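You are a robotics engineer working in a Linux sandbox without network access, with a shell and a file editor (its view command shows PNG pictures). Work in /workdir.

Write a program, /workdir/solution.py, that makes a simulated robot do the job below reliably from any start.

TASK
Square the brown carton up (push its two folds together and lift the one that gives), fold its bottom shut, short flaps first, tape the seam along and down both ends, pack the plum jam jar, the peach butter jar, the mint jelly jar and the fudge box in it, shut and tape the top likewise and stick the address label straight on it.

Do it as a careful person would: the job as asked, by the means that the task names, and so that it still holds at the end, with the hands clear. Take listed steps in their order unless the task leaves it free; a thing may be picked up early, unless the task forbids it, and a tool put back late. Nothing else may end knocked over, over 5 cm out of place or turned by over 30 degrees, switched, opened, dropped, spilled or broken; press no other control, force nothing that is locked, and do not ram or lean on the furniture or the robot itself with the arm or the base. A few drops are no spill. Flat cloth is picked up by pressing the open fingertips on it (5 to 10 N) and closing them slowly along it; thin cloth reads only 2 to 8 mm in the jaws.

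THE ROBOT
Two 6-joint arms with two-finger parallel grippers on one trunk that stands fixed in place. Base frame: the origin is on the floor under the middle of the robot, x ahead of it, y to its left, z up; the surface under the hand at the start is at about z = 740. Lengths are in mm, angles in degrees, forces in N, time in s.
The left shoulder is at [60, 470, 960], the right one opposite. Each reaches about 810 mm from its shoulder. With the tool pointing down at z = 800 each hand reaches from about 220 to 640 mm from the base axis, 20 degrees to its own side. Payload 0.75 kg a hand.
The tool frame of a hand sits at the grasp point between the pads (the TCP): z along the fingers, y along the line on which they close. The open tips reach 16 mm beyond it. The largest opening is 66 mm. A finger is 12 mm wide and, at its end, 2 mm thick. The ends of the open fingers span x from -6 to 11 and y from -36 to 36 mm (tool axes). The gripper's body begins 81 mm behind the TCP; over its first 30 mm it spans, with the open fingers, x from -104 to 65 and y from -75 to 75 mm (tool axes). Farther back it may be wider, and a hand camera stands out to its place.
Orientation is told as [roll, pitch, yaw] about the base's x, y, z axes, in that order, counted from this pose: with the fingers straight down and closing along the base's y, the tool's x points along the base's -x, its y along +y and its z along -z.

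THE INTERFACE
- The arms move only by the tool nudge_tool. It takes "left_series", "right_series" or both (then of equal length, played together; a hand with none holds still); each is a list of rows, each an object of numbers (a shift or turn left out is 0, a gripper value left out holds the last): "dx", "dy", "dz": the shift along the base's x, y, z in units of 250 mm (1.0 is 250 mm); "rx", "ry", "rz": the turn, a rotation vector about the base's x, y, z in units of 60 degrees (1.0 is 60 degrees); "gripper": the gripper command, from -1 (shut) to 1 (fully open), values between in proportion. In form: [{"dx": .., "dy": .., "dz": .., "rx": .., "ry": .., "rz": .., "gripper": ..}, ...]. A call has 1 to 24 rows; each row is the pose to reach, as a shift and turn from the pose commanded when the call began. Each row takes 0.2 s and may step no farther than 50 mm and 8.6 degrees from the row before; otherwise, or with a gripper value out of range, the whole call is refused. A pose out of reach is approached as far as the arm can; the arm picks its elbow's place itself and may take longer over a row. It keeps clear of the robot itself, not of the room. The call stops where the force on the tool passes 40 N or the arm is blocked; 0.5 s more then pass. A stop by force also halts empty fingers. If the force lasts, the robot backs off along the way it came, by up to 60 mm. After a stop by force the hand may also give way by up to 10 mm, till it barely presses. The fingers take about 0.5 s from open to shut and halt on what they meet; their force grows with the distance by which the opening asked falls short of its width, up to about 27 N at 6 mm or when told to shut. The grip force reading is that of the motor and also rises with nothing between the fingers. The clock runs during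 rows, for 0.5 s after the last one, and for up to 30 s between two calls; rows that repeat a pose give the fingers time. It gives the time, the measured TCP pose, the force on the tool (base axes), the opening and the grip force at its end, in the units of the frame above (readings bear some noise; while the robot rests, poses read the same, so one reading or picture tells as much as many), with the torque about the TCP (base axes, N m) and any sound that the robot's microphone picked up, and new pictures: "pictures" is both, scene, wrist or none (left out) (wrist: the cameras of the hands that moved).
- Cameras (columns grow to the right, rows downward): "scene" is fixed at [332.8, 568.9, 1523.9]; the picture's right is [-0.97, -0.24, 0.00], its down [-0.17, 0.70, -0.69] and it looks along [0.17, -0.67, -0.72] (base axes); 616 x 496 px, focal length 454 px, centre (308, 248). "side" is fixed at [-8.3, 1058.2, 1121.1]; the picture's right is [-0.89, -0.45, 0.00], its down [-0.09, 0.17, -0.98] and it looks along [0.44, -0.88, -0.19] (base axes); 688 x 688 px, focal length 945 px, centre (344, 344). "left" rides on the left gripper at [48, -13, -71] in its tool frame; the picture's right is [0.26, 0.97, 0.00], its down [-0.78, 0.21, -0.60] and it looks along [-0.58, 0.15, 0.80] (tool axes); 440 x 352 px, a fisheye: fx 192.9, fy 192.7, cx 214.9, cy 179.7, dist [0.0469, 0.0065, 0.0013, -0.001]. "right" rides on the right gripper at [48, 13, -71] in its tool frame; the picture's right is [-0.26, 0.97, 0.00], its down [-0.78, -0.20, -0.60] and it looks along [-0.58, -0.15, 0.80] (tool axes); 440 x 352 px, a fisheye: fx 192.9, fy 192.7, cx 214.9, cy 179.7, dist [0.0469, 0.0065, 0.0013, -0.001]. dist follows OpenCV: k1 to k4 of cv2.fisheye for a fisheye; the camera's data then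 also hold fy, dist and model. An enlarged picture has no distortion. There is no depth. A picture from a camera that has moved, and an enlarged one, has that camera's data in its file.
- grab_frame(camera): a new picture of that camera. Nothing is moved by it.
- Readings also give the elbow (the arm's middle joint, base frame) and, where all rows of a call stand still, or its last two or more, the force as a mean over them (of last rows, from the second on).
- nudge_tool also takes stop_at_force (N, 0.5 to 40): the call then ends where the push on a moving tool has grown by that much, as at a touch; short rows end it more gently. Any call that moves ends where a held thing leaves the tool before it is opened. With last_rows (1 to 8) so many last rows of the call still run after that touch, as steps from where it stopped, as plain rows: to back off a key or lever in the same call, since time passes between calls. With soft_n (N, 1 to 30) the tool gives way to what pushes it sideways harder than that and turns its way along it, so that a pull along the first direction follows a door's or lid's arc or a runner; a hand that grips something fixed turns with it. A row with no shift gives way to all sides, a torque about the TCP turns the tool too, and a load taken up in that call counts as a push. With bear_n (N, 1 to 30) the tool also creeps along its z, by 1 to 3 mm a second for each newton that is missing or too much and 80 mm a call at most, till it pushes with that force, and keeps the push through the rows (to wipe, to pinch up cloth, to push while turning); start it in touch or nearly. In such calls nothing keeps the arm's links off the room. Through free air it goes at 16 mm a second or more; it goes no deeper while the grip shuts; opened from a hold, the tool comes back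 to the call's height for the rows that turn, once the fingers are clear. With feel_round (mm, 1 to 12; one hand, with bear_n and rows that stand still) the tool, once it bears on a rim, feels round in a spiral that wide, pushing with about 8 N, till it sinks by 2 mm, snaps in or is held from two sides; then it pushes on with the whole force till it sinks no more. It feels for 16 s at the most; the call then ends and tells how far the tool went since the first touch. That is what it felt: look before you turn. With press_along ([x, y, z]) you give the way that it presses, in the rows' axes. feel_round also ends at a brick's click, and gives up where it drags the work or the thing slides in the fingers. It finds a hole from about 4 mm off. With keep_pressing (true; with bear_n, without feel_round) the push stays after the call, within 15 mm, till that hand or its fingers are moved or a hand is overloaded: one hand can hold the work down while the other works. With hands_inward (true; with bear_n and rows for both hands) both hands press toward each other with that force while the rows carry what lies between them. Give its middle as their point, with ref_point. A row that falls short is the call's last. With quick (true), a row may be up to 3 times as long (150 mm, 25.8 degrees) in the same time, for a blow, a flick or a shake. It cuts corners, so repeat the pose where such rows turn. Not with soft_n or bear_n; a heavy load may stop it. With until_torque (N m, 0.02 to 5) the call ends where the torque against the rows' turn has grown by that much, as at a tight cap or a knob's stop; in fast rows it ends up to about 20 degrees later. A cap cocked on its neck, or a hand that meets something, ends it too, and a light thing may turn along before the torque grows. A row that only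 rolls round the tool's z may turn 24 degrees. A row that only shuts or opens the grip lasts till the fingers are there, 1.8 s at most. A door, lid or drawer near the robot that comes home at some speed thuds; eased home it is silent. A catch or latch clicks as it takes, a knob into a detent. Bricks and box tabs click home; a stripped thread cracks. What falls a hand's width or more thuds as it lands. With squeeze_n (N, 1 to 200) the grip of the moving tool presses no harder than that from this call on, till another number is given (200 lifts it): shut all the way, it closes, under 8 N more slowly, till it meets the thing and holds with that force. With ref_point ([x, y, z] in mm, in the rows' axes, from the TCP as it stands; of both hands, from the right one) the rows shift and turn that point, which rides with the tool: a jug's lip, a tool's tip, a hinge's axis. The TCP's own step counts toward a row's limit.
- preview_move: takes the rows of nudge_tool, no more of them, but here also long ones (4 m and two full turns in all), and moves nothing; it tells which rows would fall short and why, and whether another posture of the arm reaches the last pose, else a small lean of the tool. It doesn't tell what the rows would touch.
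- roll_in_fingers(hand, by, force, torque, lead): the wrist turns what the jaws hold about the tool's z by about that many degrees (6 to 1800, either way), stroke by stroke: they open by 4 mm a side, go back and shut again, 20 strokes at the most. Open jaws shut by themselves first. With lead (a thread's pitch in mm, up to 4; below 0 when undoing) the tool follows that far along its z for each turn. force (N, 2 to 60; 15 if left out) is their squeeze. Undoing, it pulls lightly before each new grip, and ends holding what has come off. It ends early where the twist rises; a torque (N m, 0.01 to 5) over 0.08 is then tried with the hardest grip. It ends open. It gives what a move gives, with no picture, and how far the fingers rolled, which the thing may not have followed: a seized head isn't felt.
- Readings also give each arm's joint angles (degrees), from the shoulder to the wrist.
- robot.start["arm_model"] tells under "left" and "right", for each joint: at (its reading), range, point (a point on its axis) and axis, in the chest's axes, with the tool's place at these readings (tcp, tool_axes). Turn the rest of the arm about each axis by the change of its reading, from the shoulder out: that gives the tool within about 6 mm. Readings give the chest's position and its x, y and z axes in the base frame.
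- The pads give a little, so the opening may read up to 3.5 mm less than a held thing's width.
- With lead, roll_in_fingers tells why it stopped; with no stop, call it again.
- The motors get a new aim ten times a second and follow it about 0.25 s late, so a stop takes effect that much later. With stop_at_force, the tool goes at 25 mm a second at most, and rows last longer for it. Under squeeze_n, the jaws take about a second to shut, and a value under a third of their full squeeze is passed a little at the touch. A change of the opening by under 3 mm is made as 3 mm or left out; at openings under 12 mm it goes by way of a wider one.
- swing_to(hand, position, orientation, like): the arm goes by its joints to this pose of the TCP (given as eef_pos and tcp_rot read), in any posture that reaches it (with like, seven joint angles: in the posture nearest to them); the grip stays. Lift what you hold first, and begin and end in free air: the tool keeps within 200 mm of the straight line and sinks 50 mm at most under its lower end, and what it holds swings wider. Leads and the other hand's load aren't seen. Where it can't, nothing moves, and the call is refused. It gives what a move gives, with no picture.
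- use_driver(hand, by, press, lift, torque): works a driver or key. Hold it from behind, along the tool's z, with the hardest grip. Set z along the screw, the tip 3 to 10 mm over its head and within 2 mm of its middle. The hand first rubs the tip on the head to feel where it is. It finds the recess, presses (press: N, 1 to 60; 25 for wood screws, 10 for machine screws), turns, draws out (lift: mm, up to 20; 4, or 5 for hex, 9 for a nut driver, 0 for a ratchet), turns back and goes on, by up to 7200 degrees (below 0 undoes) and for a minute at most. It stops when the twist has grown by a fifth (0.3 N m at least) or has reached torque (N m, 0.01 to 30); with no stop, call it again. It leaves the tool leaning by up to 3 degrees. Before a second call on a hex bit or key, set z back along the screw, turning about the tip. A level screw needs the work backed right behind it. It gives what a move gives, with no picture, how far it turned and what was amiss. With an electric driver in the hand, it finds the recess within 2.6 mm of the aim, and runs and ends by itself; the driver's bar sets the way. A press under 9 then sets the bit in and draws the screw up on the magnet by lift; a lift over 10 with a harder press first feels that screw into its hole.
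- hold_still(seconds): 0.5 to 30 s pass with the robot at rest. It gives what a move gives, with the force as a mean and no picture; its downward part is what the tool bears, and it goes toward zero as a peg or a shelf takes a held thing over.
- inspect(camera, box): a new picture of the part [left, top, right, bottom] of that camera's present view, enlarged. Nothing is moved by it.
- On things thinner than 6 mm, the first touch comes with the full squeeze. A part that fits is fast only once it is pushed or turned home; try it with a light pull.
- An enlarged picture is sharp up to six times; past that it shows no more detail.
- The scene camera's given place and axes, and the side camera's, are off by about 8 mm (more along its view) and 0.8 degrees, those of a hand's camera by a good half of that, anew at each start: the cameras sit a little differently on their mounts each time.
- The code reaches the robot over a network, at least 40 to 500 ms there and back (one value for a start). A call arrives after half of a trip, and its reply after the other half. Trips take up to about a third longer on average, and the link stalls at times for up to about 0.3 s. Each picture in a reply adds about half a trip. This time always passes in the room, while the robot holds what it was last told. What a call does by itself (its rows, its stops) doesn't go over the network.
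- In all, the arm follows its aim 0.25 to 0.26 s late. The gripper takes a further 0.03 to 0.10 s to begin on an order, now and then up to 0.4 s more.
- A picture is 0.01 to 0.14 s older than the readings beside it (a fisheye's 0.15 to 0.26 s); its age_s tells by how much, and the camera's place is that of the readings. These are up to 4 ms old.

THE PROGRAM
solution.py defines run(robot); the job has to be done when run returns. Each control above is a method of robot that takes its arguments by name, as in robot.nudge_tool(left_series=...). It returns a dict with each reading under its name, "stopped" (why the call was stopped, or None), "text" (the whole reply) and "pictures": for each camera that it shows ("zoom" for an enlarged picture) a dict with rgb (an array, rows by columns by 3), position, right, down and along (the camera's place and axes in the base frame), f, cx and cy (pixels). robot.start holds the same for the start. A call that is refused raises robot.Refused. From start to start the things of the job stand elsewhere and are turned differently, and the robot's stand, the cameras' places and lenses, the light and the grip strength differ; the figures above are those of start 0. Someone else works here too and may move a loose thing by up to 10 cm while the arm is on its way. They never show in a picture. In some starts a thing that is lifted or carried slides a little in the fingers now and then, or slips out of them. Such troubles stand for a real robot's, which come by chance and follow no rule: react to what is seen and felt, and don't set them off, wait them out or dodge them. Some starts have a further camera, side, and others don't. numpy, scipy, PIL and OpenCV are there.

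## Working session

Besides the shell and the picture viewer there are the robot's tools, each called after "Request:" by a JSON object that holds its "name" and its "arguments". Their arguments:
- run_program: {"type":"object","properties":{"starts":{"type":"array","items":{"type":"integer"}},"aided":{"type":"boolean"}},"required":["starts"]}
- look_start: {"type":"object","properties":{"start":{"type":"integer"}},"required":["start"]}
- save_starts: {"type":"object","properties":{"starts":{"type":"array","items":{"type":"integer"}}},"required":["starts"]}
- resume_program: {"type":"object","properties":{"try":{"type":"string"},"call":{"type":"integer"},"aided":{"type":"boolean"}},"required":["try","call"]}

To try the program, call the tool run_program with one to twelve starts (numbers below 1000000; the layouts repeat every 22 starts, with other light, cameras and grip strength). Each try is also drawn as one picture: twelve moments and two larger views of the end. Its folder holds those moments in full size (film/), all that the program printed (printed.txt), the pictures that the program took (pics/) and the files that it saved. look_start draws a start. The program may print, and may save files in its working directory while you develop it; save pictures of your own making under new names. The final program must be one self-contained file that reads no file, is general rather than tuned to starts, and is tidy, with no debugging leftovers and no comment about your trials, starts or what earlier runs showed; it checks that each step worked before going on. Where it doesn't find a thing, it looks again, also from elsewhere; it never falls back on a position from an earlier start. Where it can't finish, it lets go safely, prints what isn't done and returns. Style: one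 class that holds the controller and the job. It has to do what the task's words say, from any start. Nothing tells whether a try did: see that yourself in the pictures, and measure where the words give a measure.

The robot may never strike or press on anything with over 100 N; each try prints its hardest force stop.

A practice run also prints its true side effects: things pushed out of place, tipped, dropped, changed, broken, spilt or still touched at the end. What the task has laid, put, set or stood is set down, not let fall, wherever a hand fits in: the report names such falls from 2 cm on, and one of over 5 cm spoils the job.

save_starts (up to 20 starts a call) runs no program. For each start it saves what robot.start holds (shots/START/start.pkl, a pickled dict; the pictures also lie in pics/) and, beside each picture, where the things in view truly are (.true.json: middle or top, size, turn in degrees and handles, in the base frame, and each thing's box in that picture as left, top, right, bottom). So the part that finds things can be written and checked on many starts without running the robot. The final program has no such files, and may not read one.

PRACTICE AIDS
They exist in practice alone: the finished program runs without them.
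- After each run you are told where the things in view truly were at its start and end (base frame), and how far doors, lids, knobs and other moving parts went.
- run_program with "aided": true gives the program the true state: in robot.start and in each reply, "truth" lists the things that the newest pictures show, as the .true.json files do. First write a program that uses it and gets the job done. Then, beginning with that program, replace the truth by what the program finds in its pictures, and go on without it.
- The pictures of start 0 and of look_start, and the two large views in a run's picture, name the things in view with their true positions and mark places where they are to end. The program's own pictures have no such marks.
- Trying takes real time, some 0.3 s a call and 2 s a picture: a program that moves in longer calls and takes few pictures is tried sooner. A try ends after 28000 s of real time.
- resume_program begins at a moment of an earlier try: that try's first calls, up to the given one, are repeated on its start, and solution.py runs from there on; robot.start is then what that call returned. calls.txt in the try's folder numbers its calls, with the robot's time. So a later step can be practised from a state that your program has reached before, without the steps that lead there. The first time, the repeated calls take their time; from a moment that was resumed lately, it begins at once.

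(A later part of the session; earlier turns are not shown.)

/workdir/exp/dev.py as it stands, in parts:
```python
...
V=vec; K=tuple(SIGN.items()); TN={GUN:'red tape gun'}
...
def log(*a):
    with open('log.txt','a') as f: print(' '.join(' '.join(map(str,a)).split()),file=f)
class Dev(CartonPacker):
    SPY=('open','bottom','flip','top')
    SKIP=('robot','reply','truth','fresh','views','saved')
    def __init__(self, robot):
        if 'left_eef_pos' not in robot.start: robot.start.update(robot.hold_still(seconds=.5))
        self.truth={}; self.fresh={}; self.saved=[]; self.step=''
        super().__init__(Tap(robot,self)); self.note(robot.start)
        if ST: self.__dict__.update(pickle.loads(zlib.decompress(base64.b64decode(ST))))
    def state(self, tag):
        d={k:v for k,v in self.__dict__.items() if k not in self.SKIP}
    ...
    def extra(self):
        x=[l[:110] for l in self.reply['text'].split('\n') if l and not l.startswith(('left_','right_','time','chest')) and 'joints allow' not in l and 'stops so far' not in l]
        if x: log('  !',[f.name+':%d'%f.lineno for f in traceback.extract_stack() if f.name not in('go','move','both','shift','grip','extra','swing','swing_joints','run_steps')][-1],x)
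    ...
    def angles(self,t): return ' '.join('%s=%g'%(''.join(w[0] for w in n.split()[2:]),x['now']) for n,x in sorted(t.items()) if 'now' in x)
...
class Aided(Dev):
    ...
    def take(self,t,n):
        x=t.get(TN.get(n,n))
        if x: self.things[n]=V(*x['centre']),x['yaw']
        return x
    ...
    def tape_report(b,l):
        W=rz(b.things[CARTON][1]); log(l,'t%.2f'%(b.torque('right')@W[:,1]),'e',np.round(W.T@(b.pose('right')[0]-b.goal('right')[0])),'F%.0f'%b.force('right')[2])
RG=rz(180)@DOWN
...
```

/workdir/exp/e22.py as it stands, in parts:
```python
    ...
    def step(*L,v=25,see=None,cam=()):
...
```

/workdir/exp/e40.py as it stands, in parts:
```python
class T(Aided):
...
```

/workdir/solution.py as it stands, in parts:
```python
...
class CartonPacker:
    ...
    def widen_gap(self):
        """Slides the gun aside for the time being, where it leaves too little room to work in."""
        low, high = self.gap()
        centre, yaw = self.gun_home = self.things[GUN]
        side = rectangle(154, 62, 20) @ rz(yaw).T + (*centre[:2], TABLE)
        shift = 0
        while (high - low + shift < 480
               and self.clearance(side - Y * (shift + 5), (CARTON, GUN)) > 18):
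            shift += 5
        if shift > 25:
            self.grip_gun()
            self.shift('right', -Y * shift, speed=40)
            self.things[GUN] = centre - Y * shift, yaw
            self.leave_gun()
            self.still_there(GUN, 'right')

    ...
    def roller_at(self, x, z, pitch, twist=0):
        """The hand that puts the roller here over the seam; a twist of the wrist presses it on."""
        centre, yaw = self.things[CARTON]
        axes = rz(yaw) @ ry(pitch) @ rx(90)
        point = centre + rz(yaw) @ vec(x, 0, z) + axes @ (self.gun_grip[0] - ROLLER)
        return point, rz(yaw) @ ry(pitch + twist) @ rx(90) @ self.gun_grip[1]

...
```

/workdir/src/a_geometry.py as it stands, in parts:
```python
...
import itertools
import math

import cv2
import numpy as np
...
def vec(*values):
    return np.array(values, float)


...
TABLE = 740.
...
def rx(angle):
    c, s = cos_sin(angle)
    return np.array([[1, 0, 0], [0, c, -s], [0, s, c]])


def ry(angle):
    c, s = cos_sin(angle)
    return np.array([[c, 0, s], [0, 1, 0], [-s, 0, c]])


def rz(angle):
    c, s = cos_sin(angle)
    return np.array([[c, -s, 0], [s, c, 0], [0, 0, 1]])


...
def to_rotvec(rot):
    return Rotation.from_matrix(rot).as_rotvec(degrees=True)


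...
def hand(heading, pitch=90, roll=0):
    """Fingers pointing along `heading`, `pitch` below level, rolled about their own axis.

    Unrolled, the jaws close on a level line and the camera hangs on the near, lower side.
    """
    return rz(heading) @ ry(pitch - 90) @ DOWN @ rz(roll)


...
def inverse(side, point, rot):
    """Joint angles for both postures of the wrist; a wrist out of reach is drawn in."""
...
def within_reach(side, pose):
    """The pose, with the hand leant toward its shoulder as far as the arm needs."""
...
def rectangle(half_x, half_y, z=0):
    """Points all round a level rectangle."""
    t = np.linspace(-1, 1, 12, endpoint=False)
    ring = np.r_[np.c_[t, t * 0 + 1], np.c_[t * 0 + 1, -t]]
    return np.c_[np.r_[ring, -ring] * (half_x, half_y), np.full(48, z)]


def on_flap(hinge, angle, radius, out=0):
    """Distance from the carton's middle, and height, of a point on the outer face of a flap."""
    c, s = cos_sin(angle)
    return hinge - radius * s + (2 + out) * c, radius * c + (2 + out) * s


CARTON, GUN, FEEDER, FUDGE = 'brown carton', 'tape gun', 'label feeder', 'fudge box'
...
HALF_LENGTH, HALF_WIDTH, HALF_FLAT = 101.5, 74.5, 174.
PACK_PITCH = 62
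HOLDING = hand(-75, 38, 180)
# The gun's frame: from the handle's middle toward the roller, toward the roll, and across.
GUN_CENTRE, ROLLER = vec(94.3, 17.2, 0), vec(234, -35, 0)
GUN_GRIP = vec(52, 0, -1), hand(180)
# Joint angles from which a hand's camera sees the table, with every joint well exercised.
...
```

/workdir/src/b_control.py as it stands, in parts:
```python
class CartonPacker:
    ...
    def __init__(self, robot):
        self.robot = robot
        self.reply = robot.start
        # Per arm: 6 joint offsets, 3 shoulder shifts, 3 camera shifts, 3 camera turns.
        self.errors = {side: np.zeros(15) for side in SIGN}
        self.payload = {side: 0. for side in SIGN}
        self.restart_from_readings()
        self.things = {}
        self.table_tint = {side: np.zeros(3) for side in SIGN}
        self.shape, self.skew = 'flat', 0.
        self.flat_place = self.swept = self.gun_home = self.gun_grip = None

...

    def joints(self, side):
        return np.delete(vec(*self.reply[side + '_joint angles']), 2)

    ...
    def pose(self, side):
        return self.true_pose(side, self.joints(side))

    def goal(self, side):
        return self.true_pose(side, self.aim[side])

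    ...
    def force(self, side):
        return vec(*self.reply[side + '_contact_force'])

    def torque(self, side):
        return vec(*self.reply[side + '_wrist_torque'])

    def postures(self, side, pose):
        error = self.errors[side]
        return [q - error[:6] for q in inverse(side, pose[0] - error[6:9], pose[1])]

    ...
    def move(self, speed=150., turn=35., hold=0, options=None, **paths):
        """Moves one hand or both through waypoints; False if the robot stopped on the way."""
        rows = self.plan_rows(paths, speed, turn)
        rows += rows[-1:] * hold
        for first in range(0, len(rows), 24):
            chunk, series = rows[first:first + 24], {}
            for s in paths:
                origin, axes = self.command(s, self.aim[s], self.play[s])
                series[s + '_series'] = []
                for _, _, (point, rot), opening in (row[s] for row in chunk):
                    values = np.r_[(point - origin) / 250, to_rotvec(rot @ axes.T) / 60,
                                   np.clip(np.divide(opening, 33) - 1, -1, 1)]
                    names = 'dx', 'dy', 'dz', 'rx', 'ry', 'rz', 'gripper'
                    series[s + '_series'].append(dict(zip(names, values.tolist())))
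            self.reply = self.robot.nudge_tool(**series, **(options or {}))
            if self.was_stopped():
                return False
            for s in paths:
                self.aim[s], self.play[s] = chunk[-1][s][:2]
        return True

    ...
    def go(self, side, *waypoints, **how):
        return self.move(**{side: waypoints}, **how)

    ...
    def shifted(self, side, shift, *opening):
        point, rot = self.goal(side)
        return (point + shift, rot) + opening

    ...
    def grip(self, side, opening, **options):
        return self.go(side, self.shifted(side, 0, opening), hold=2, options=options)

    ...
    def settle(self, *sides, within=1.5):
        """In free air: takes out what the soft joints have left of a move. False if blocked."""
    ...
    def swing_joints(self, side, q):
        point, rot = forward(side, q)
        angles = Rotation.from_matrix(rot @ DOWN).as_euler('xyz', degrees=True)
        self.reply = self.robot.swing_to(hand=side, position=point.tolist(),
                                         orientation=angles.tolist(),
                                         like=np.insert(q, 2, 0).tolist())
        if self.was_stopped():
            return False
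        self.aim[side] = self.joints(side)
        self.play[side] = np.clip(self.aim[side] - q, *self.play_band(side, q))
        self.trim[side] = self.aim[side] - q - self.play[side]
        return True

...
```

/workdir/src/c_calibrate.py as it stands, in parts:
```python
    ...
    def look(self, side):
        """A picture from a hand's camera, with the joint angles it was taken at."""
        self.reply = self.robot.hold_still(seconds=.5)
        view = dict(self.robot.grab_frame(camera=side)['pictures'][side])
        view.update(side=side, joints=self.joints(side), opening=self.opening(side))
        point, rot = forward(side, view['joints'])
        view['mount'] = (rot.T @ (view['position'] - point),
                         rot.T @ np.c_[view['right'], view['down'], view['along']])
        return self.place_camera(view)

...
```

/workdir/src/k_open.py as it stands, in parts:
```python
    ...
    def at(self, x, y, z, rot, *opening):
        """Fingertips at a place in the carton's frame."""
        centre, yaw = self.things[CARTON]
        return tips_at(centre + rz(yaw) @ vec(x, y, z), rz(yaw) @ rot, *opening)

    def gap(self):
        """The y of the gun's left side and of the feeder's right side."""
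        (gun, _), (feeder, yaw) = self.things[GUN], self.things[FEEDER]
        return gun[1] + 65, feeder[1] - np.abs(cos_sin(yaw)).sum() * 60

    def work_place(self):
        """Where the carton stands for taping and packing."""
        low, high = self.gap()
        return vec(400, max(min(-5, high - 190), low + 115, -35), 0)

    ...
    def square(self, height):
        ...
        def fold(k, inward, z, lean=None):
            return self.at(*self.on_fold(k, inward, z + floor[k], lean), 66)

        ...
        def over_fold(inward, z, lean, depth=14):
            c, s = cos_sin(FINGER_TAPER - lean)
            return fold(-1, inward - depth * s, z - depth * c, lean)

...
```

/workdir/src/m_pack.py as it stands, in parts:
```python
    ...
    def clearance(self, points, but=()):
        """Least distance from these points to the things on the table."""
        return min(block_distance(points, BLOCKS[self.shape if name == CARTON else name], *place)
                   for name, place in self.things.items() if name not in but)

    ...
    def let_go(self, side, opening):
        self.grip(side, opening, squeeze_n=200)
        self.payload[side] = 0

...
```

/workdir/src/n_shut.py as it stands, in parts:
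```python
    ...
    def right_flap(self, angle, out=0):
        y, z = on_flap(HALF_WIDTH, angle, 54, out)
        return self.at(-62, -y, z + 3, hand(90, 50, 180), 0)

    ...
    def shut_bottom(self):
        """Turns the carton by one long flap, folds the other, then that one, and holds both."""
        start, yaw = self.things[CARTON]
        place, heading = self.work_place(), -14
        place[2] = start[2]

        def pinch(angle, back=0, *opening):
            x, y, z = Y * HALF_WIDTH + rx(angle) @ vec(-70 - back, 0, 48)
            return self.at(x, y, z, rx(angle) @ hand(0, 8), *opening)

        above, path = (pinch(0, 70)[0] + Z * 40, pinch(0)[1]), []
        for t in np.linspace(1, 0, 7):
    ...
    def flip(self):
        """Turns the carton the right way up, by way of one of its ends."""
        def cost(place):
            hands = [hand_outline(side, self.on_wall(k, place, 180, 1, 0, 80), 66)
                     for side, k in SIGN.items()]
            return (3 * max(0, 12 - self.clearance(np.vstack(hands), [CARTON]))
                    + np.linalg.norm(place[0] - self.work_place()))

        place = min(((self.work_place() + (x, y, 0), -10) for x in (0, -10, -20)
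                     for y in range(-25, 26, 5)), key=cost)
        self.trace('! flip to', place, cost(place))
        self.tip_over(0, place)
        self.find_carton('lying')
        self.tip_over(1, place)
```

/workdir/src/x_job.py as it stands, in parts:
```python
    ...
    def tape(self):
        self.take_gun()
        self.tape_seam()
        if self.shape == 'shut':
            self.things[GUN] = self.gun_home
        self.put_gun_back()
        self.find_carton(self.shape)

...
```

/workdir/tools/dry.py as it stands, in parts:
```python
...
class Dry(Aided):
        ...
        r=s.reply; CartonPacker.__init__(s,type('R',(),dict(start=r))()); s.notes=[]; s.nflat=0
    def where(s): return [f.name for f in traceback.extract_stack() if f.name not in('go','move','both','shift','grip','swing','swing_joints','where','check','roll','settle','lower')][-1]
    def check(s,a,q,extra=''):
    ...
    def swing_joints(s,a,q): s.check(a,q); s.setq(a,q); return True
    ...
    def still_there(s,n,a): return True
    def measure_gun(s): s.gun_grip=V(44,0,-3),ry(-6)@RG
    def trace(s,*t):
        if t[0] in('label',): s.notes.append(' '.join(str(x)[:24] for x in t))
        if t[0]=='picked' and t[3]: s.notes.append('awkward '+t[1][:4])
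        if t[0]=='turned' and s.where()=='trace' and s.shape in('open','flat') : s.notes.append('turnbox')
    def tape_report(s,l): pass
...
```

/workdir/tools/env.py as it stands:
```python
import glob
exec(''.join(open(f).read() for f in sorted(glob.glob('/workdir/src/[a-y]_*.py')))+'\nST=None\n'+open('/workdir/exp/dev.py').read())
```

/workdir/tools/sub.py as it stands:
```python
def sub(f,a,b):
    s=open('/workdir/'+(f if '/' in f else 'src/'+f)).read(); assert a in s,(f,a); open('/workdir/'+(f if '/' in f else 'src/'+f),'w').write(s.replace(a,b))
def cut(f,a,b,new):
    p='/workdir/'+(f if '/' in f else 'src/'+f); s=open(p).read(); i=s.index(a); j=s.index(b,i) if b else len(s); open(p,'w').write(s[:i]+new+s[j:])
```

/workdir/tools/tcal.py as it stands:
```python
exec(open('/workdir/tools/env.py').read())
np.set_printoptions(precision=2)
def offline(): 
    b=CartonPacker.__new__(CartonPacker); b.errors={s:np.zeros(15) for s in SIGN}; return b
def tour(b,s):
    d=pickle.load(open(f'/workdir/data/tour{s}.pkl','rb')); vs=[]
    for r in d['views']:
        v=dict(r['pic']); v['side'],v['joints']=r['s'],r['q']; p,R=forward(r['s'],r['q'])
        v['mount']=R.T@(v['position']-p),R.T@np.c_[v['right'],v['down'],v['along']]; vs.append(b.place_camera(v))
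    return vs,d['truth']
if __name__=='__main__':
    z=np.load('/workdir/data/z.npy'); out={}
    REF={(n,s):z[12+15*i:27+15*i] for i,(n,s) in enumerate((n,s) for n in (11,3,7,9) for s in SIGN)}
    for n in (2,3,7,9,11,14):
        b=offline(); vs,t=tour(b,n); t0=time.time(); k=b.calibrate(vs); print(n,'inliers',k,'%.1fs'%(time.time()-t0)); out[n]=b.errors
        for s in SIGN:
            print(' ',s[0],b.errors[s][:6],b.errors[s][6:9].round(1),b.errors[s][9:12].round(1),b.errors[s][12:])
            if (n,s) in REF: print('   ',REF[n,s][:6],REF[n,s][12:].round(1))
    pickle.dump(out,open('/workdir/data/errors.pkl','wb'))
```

View /workdir/view/a.jpg

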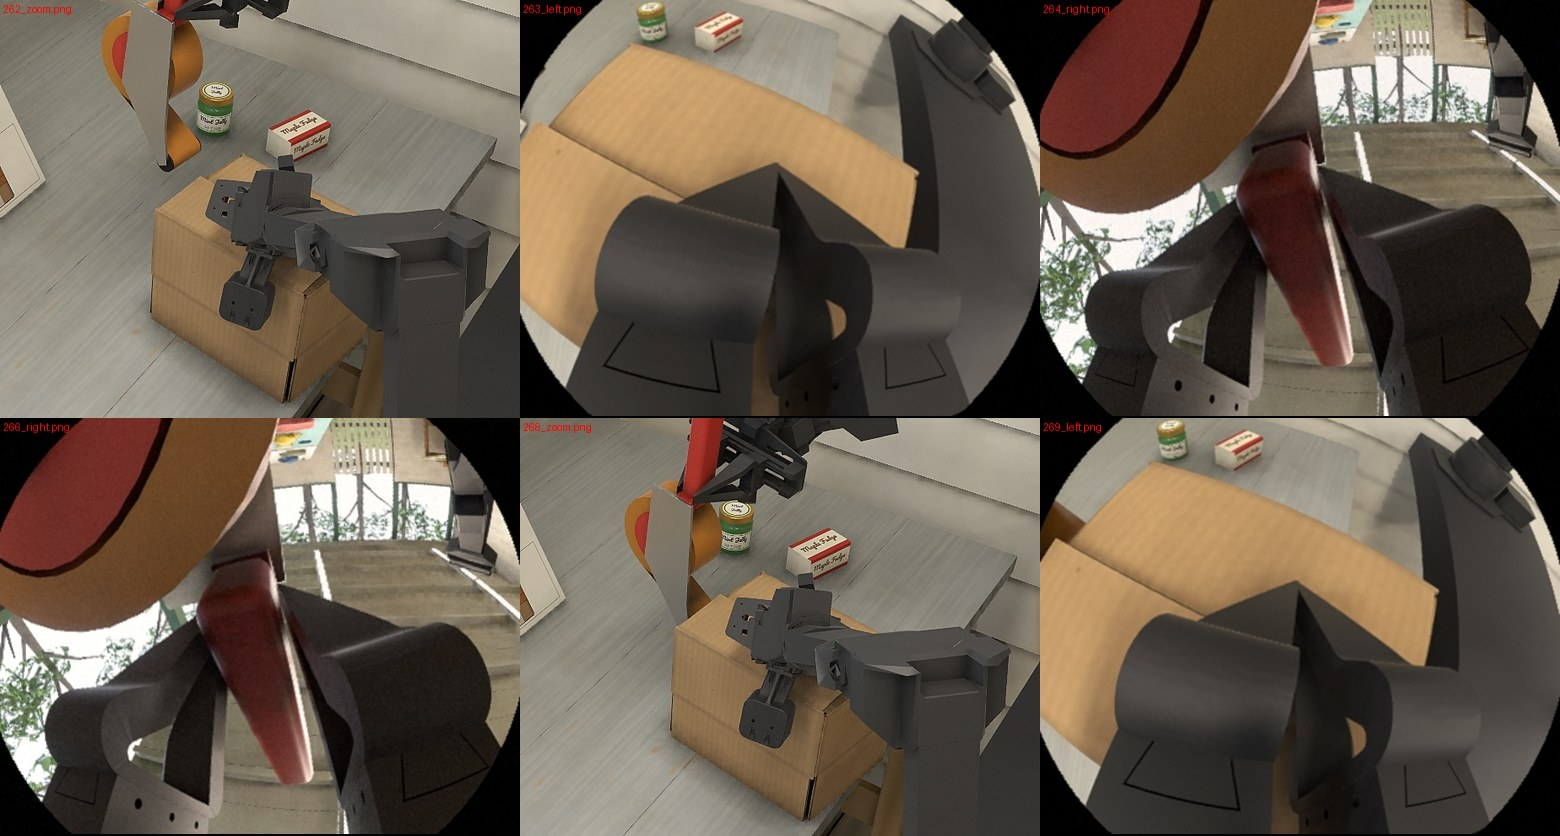

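```bash
cd /workdir; cat > src/o_tape.py <<'E'

    # ------------------------------------------------------------------ taping

    def gun_lying(self, raised=0, up=0):
        """The hand on the gun's handle, with the gun lying (0) or stood up on its roller (1).

        While the table bears the roller, the gun's weight can't turn it in the fingers.
        """
        centre, yaw = self.things[GUN]
        end = ROLLER - Z * 29
        axes = rz(yaw - 25 * raised) @ ry(36 * raised**2) @ rx(90 * raised)
        rest = vec(*centre[:2], TABLE + 29 + 13 * math.hypot(*axes[:2, 2]) + up)
        point = rest + rz(yaw) @ (end - GUN_CENTRE) + axes @ (self.gun_grip[0] - end)
        return point, axes @ self.gun_grip[1]

    def grip_gun(self):
        self.gun_grip = GUN_GRIP
        point, rot = self.gun_lying()[0], self.gun_lying(.11)[1]
        self.swing_joints('right', self.postures('right', (point - rot[:, 2] * 130, rot))[1])
        self.go('right', (point - rot[:, 2] * 50, rot, 50))
        self.settle('right')
        self.go('right', (point, rot), speed=60)
        self.grip('right', 0)

    def leave_gun(self):
        self.let_go('right', 60)
        self.shift('right', -130 * self.goal('right')[1][:, 2])

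    def widen_gap(self):
        """Slides the gun aside for the time being, where it leaves too little room to work in."""
        low, high = self.gap()
        centre, yaw = self.gun_home = self.things[GUN]
        side = rectangle(154, 62, 20) @ rz(yaw).T + (*centre[:2], TABLE)
        shift = 0
        while (high - low + shift < 480
               and self.clearance(side - Y * (shift + 5), (CARTON, GUN)) > 18):
            shift += 5
        if shift > 25:
            self.grip_gun()
            self.shift('right', -Y * shift, speed=40)
            self.things[GUN] = centre - Y * shift, yaw
            self.leave_gun()
            self.still_there(GUN, 'right')

    def take_gun(self):
        self.grip_gun()
        self.payload['right'] = .45
        self.go('right', *[self.gun_lying(t) for t in np.linspace(.2, 1, 9)], turn=25)
        self.go('right', self.gun_lying(1, 30), self.gun_lying(1, self.things[CARTON][0][2] - 660))

    def put_gun_back(self):
        self.go('right', self.gun_lying(1, self.things[CARTON][0][2] - 660))
        self.measure_gun()
        self.go('right', self.gun_lying(1, 30))
        self.settle('right', within=3)
        self.go('right', self.gun_lying(1), speed=40)
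        self.go('right', *[self.gun_lying(t) for t in np.linspace(.9, .11, 9)], turn=25)
        self.trace('! laid')
        self.leave_gun()

    def roller_at(self, x, z, pitch, twist=0):
        """The hand that puts the roller here over the seam; a twist of the wrist presses it on."""
        centre, yaw = self.things[CARTON]
        axes = rz(yaw) @ ry(pitch) @ rx(90)
        point = centre + rz(yaw) @ vec(x, 0, z) + axes @ (self.gun_grip[0] - ROLLER)
        return point, rz(yaw) @ ry(pitch + twist) @ rx(90) @ self.gun_grip[1]

    def roll(self, *places, speed=30):
        self.go('right', *[self.roller_at(*place) for place in places], speed=speed, turn=15)
        self.tape_report(places[-1])

    def roller_push(self):
        """The level force at the roller, along the seam, that would explain the wrist's torque."""
        point, rot = self.pose('right')
        lever = rot @ self.gun_grip[1].T @ (ROLLER - self.gun_grip[0])
        return self.torque('right') @ rz(self.things[CARTON][1])[:, 1] / lever[2] * 1000

    def roll_on_wall(self, k, heights, pitch):
        """Rolls along the far (1) or near (-1) end wall, pressing hard enough for the tape to take."""
        free, twist = self.roller_push(), 20
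        self.roll((k * 116, heights[0], pitch), speed=50)
        for z in heights:
            self.roll((k * 110, z, pitch, k * twist))
            while k * (self.roller_push() - free) < 5.7 and twist < 35:
                twist += 4
                self.roll((k * 110, z, pitch, k * twist))
        return k * twist

    def press_on_top(self, x, z, pitch):
        """Rolls to a place on the seam; gives the height to aim at for the right pressure."""
        self.roll((x, z, pitch), speed=40)
        give = self.pose('right')[0][2] - self.goal('right')[0][2]
        return np.clip(z + give - 22, -22, 0)

    def tape_seam(self):
        """One strip up the far end, along the seam and down the near end. True if it ran unbroken."""
        self.roll((160, 100, 50), (155, 80, 68), (150, 55, 84), speed=120)
        self.measure_gun()
        self.roll((145, -45, 84), speed=80)
        self.settle('right', within=3)
        self.sounds = []
        self.roll_on_wall(1, (-45, -32, -20, -8), 84)
        far = self.sounds.count('rip')
        self.roll((116, -8, 84))
        self.measure_gun()
        self.roll((116, 26, 86))
        self.settle('right', within=6)
        self.roll((90, 24, 88), (82, 4, 88))
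        z = self.press_on_top(72, -8, 88)
        z = self.press_on_top(55, z, 88)
        self.go('left', self.shifted('left', Z * 50), self.at(-20, 50, 40, HOLDING),
                self.at(-20, 50, -14, HOLDING), speed=60)
        z = self.press_on_top(-20, z, 86)
        z = self.press_on_top(-75, z, 84)
        self.roll((-100, z, 82), (-128, z + 5, 78))
        top = self.sounds.count('rip') - far
        self.roll((-132, -14, 40))
        self.measure_gun()
        self.roll((-132, -14, 40))
        self.settle('right', within=3)
        twist = self.roll_on_wall(-1, (-14, -32, -52), 40)
        near, unbroken = self.sounds.count('rip') - far - top, 'snap' not in self.sounds
        for pitch in (47, 54, 60, 66):
            self.roll((-110, -52, pitch, twist))
            if self.sounds[-1:] == ['snap']:
                break
        self.roll((-125, -52, 48), (-150, -50, 48), (-150, 50, 48), speed=60)
        self.go('left', self.shifted('left', Z * 70), self.shifted('left', vec(30, 100, 100)))
        self.roll((0, 120, 45), speed=100)
        self.trace('! taped', far, top, near, unbroken)
        return far >= 2 and top >= 4 and near >= 2 and unbroken
E
python3 - <<'E'
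exec(open('/workdir/tools/sub.py').read())
sub('a_geometry.py',"GUN_GRIP = vec(52, 0, -1), hand(180)","GUN_GRIP = vec(46, 0, -1), hand(180, 84)")
sub('a_geometry.py',"import math\n","import math\nimport re\n")
sub('a_geometry.py',"PACK_PITCH = 62\n","PACK_PITCH = 62\nSEAM = -25  # the seam's heading at which the right arm bears the gun best\n")
sub('b_control.py',"self.reply = self.robot.nudge_tool(**series, **(options or {}))","self.call(self.robot.nudge_tool, **series, **(options or {}))")
sub('b_control.py',"""self.reply = self.robot.swing_to(hand=side, position=point.tolist(),
                                         orientation=angles.tolist(),
                                         like=np.insert(q, 2, 0).tolist())""","""self.call(self.robot.swing_to, hand=side, position=point.tolist(),
                  orientation=angles.tolist(), like=np.insert(q, 2, 0).tolist())""")
sub('b_control.py',"    def joints(self, side):","""    def call(self, control, **arguments):
        self.reply = control(**arguments)
        for line in re.findall('heard: (.*)', self.reply['text']):
            self.sounds += line.split(', ')

    def joints(self, side):""")
sub('b_control.py',"        self.reply = robot.start\n","        self.reply, self.sounds = robot.start, []\n")
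sub('c_calibrate.py',"self.reply = self.robot.hold_still(seconds=.5)","self.call(self.robot.hold_still, seconds=.5)")
sub('n_shut.py',"place, heading = self.work_place(), -14","place, heading = self.work_place(), SEAM - 4")
sub('n_shut.py',"(x, y, 0), -10) for","(x, y, 0), SEAM + 3) for")
sub('k_open.py',"low + 115, -35), 0)","low + 130, -35), 0)")
E
python3 - <<'E'
exec(open('/workdir/tools/env.py').read())
print(to_rotvec(GUN_GRIP[1]@RG.T))
E
sed -n 40,70p tools/dry.py
```

```text
[0. 6. 0.]
    def look(s,a): pass
    def calibrate(s,v): pass
    def tips(s,a):
        s.nt=getattr(s,'nt',0)+1; return V(0,SIGN[a]*(175 if s.nt<3 else 170),0)
    def span(s): return 155 if s.shape!='flat' else CartonPacker.span(s)
    def holds(s,a,n): return True
    def still_there(s,n,a): return True
    def measure_gun(s): s.gun_grip=V(44,0,-3),ry(-6)@RG
    def trace(s,*t):
        if t[0] in('label',): s.notes.append(' '.join(str(x)[:24] for x in t))
        if t[0]=='picked' and t[3]: s.notes.append('awkward '+t[1][:4])
        if t[0]=='turned' and s.where()=='trace' and s.shape in('open','flat') : s.notes.append('turnbox')
    def tape_report(s,l): pass
    def find_carton(s,shape,*sides):
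        s.watch(*(sides or SIGN)); s.shape=shape; c,a=s.things[CARTON]; lo,hi=s.gap()
        if shape=='flat':
            s.nflat+=1
            if s.nflat>1: c,a=s.next_stop(a)
        if shape=='tube': s.skew=12; c=c+rz(a)@Y*72; s.notes.append('%s %d room %.0f tube %d'%(s.flat_place[0][:2],s.flat_place[1],s.fold_room(*s.flat_place),c[1]))
        if shape not in('flat','tube'): c=V(*c[:2],840 if shape in('open','shut') else 911)
        s.things[CARTON]=c,a; return c,a
for n in map(int,sys.argv[1:] or range(22)):
    b=Dry(n)
    try:
        for _,f in b.steps(): f()
    except Unfinished as e: b.notes.append(repr(e))
    print(n,'gap %d'%(b.gap()[1]-b.gap()[0]),'; '.join(b.notes))
```

```bash
cd /workdir; sed -i "s/s.gun_grip=V(44,0,-3),ry(-6)@RG/s.gun_grip=V(40,0,-3),ry(0)@RG/; s/s.notes.append('%s %d room.*$/pass/; s/if t\[0\] in('label',)/if 0/" tools/dry.py; sed -i "s/'settle','lower')\]/'settle','lower','press_on_top','roll_on_wall')]/" tools/dry.py; (python3 tools/dry.py $(seq 0 10) > /tmp/d1 & python3 tools/dry.py $(seq 11 21) > /tmp/d2; wait); cat /tmp/d1 /tmp/d2 | cut -c1-260
```

```text
0 gap 415 widen_gap/r:hit tape  L1191; let_go/r:hit tape  L923; fold_right_flap/r:limit5; hold_seam/r:limit5; awkward peac
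1 gap 518 fold_right_flap/r:limit5; hold_seam/r:limit5
2 gap 518 fold_right_flap/r:limit5; hold_seam/r:limit5; turnbox
3 gap 527 square/r:far; fold_right_flap/r:limit5; hold_seam/r:limit5; take_label/l:platform; take_label/l:base; stick_label/l:base
4 gap 524 square/l:hit label L776; fold_right_flap/r:limit5; hold_seam/r:limit5; stick_label/l:hit label L1332
5 gap 518 square/r:far; fold_right_flap/r:limit5; hold_seam/r:limit5
6 gap 518 square/r:far; fold_right_flap/r:limit5; hold_seam/r:limit5; come_to/l:platform; pick/l:platform; turnbox
7 gap 518 fold_right_flap/r:limit5; hold_seam/r:limit5
8 gap 452 widen_gap/r:hit tape  L1191; let_go/r:hit tape  L923; fold_right_flap/r:limit5; hold_seam/r:limit5; awkward fudg
9 gap 488 fold_right_flap/r:limit5; hold_seam/r:limit5; awkward fudg
10 gap 517 square/r:far; fold_right_flap/r:limit5; hold_seam/r:limit5; awkward mint; put_in/r:limit5
11 gap 422 widen_gap/r:hit tape  L1191; let_go/r:hit tape  L923; fold_right_flap/r:limit5; hold_seam/r:limit5; turnbox; take_label/l:base; stick_label/l:base; stick_label/l:hit label L1332
12 gap 543 awkward plum; fold_right_flap/r:limit5; hold_seam/r:limit5; awkward peac; awkward mint
13 gap 518 square/r:far; fold_right_flap/r:limit5; hold_seam/r:limit5
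14 gap 427 widen_gap/r:hit tape  L1191; let_go/r:hit tape  L923; line_up_flat/l:hit label L706; fold_right_flap/r:limit5; hold_seam/r:limit5; take_label/l:base; take_label/l:platform; stick_label/l:base; stick_label/l:hit label L1332
15 gap 526 fold_right_flap/r:limit5; hold_seam/r:limit5; awkward peac; take_label/l:platform; take_label/l:base; stick_label/l:base; stick_label/l:hit label L1332
16 gap 570 fold_right_flap/r:limit5; hold_seam/r:limit5
17 gap 513 fold_right_flap/r:limit5; hold_seam/r:limit5; stick_label/l:hit label L1332
18 gap 462 tip_over/l:limit1; tape_seam/l:hit label L1262
19 gap 493 square/r:far; fold_right_flap/r:limit5; hold_seam/r:limit5; turnbox
20 gap 428 widen_gap/r:hit tape  L1191; let_go/r:hit tape  L923; fold_right_flap/r:limit5; hold_seam/r:limit5; awkward mint
21 gap 518 square/r:far; fold_right_flap/r:limit5; hold_seam/r:limit5; awkward plum; turnbox
```

```bash
cd /workdir; python3 - <<'E'
exec(open('/workdir/tools/sub.py').read())
sub('k_open.py',"            return fold(-1, inward - depth * s, z - depth * c, lean)","            return within_reach('right', fold(-1, inward - depth * s, z - depth * c, lean))")
E
cat > /tmp/l2.py <<'E'
exec(open('/workdir/tools/env.py').read()); exec(open('/workdir/tools/data.py').read())
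b=offline(); b.things={}
for z in (911,840):
  for y in (-35,30):
    for a in (-20,-32):
        b.things[CARTON]=V(400,y,z),a; o=[]
        for h in (90,100,110):
            P=[b.at(-62,-on_flap(74.5,an,54,out)[0],on_flap(74.5,an,54,out)[1]+3,hand(h,50,180)) for an,out in((0,25),(45,0),(103,0))]+[b.at(-62,-120,100,hand(h,50,180))]
            o.append(str([round(inverse('right',*p)[0][5]) for p in P])+str([round(inverse('right',*p)[1][3]) for p in P]))
        print(z,y,a,*o)
E
python3 /tmp/l2.py
```

```text
911 -35 -20 [139, 144, 137, 143][-152, -155, -148, -156] [119, 125, 116, 125][-142, -144, -137, -147] [106, 111, 104, 111][-137, -139, -133, -141]
911 -35 -32 [-178, -179, -178, -179][179, 179, 179, 179] [152, 153, 146, 156][-160, -161, -155, -164] [129, 131, 123, 135][-146, -148, -140, -152]
911 30 -20 [152, 157, 153, 155][-161, -164, -161, -164] [131, 136, 131, 135][-148, -152, -147, -152] [116, 121, 116, 120][-141, -144, -140, -145]
911 30 -32 [-168, -170, -169, -169][171, 173, 172, 173] [164, 165, 162, 167][-169, -170, -167, -171] [140, 143, 137, 145][-154, -155, -151, -158]
840 -35 -20 [116, 126, 104, 129][-131, -138, -117, -144] [100, 107, 93, 110][-125, -129, -115, -135] [90, 96, 87, 98][-125, -127, -118, -132]
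840 -35 -32 [-177, -178, -175, -178][177, 178, 176, 178] [131, 137, 117, 145][-141, -146, -126, -154] [108, 114, 99, 121][-128, -132, -119, -139]
840 30 -20 [137, 147, 138, 145][-147, -155, -146, -155] [114, 123, 114, 123][-133, -140, -131, -142] [101, 109, 102, 108][-129, -135, -128, -136]
840 30 -32 [-160, -166, -162, -164][164, 169, 165, 168] [155, 158, 151, 161][-160, -163, -157, -166] [125, 131, 122, 134][-139, -145, -137, -148]
```

```bash
cd /workdir; python3 - <<'E'
exec(open('/workdir/tools/sub.py').read())
sub('n_shut.py',"hand(90, 50, 180)","hand(108, 50, 180)")
sub('exp/dev.py',"SPY=('open','bottom','flip','top')","SPY=('open','flip')")
sub('exp/dev.py',"log(l,'t%.2f'%(b.torque('right')@W[:,1]),'e',np.round(W.T@(b.pose('right')[0]-b.goal('right')[0])),'F%.0f'%b.force('right')[2])","log(np.round(l).astype(int),'p%.1f'%b.roller_push(),'e',np.round(W.T@(b.pose('right')[0]-b.goal('right')[0])).astype(int),'F%.0f'%b.force('right')[2],''.join(s[0] for s in b.sounds))")
sub('exp/dev.py',"and 'stops so far' not in l]","and 'stops so far' not in l and not (l.startswith('heard') and self.step.startswith('tape') and 'thud' not in l)]")
sub('x_job.py',"        self.tape_seam()\n","        self.tape_seam()\n")
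E
./mk Aided survey tape2
```

```text
(no output)
```

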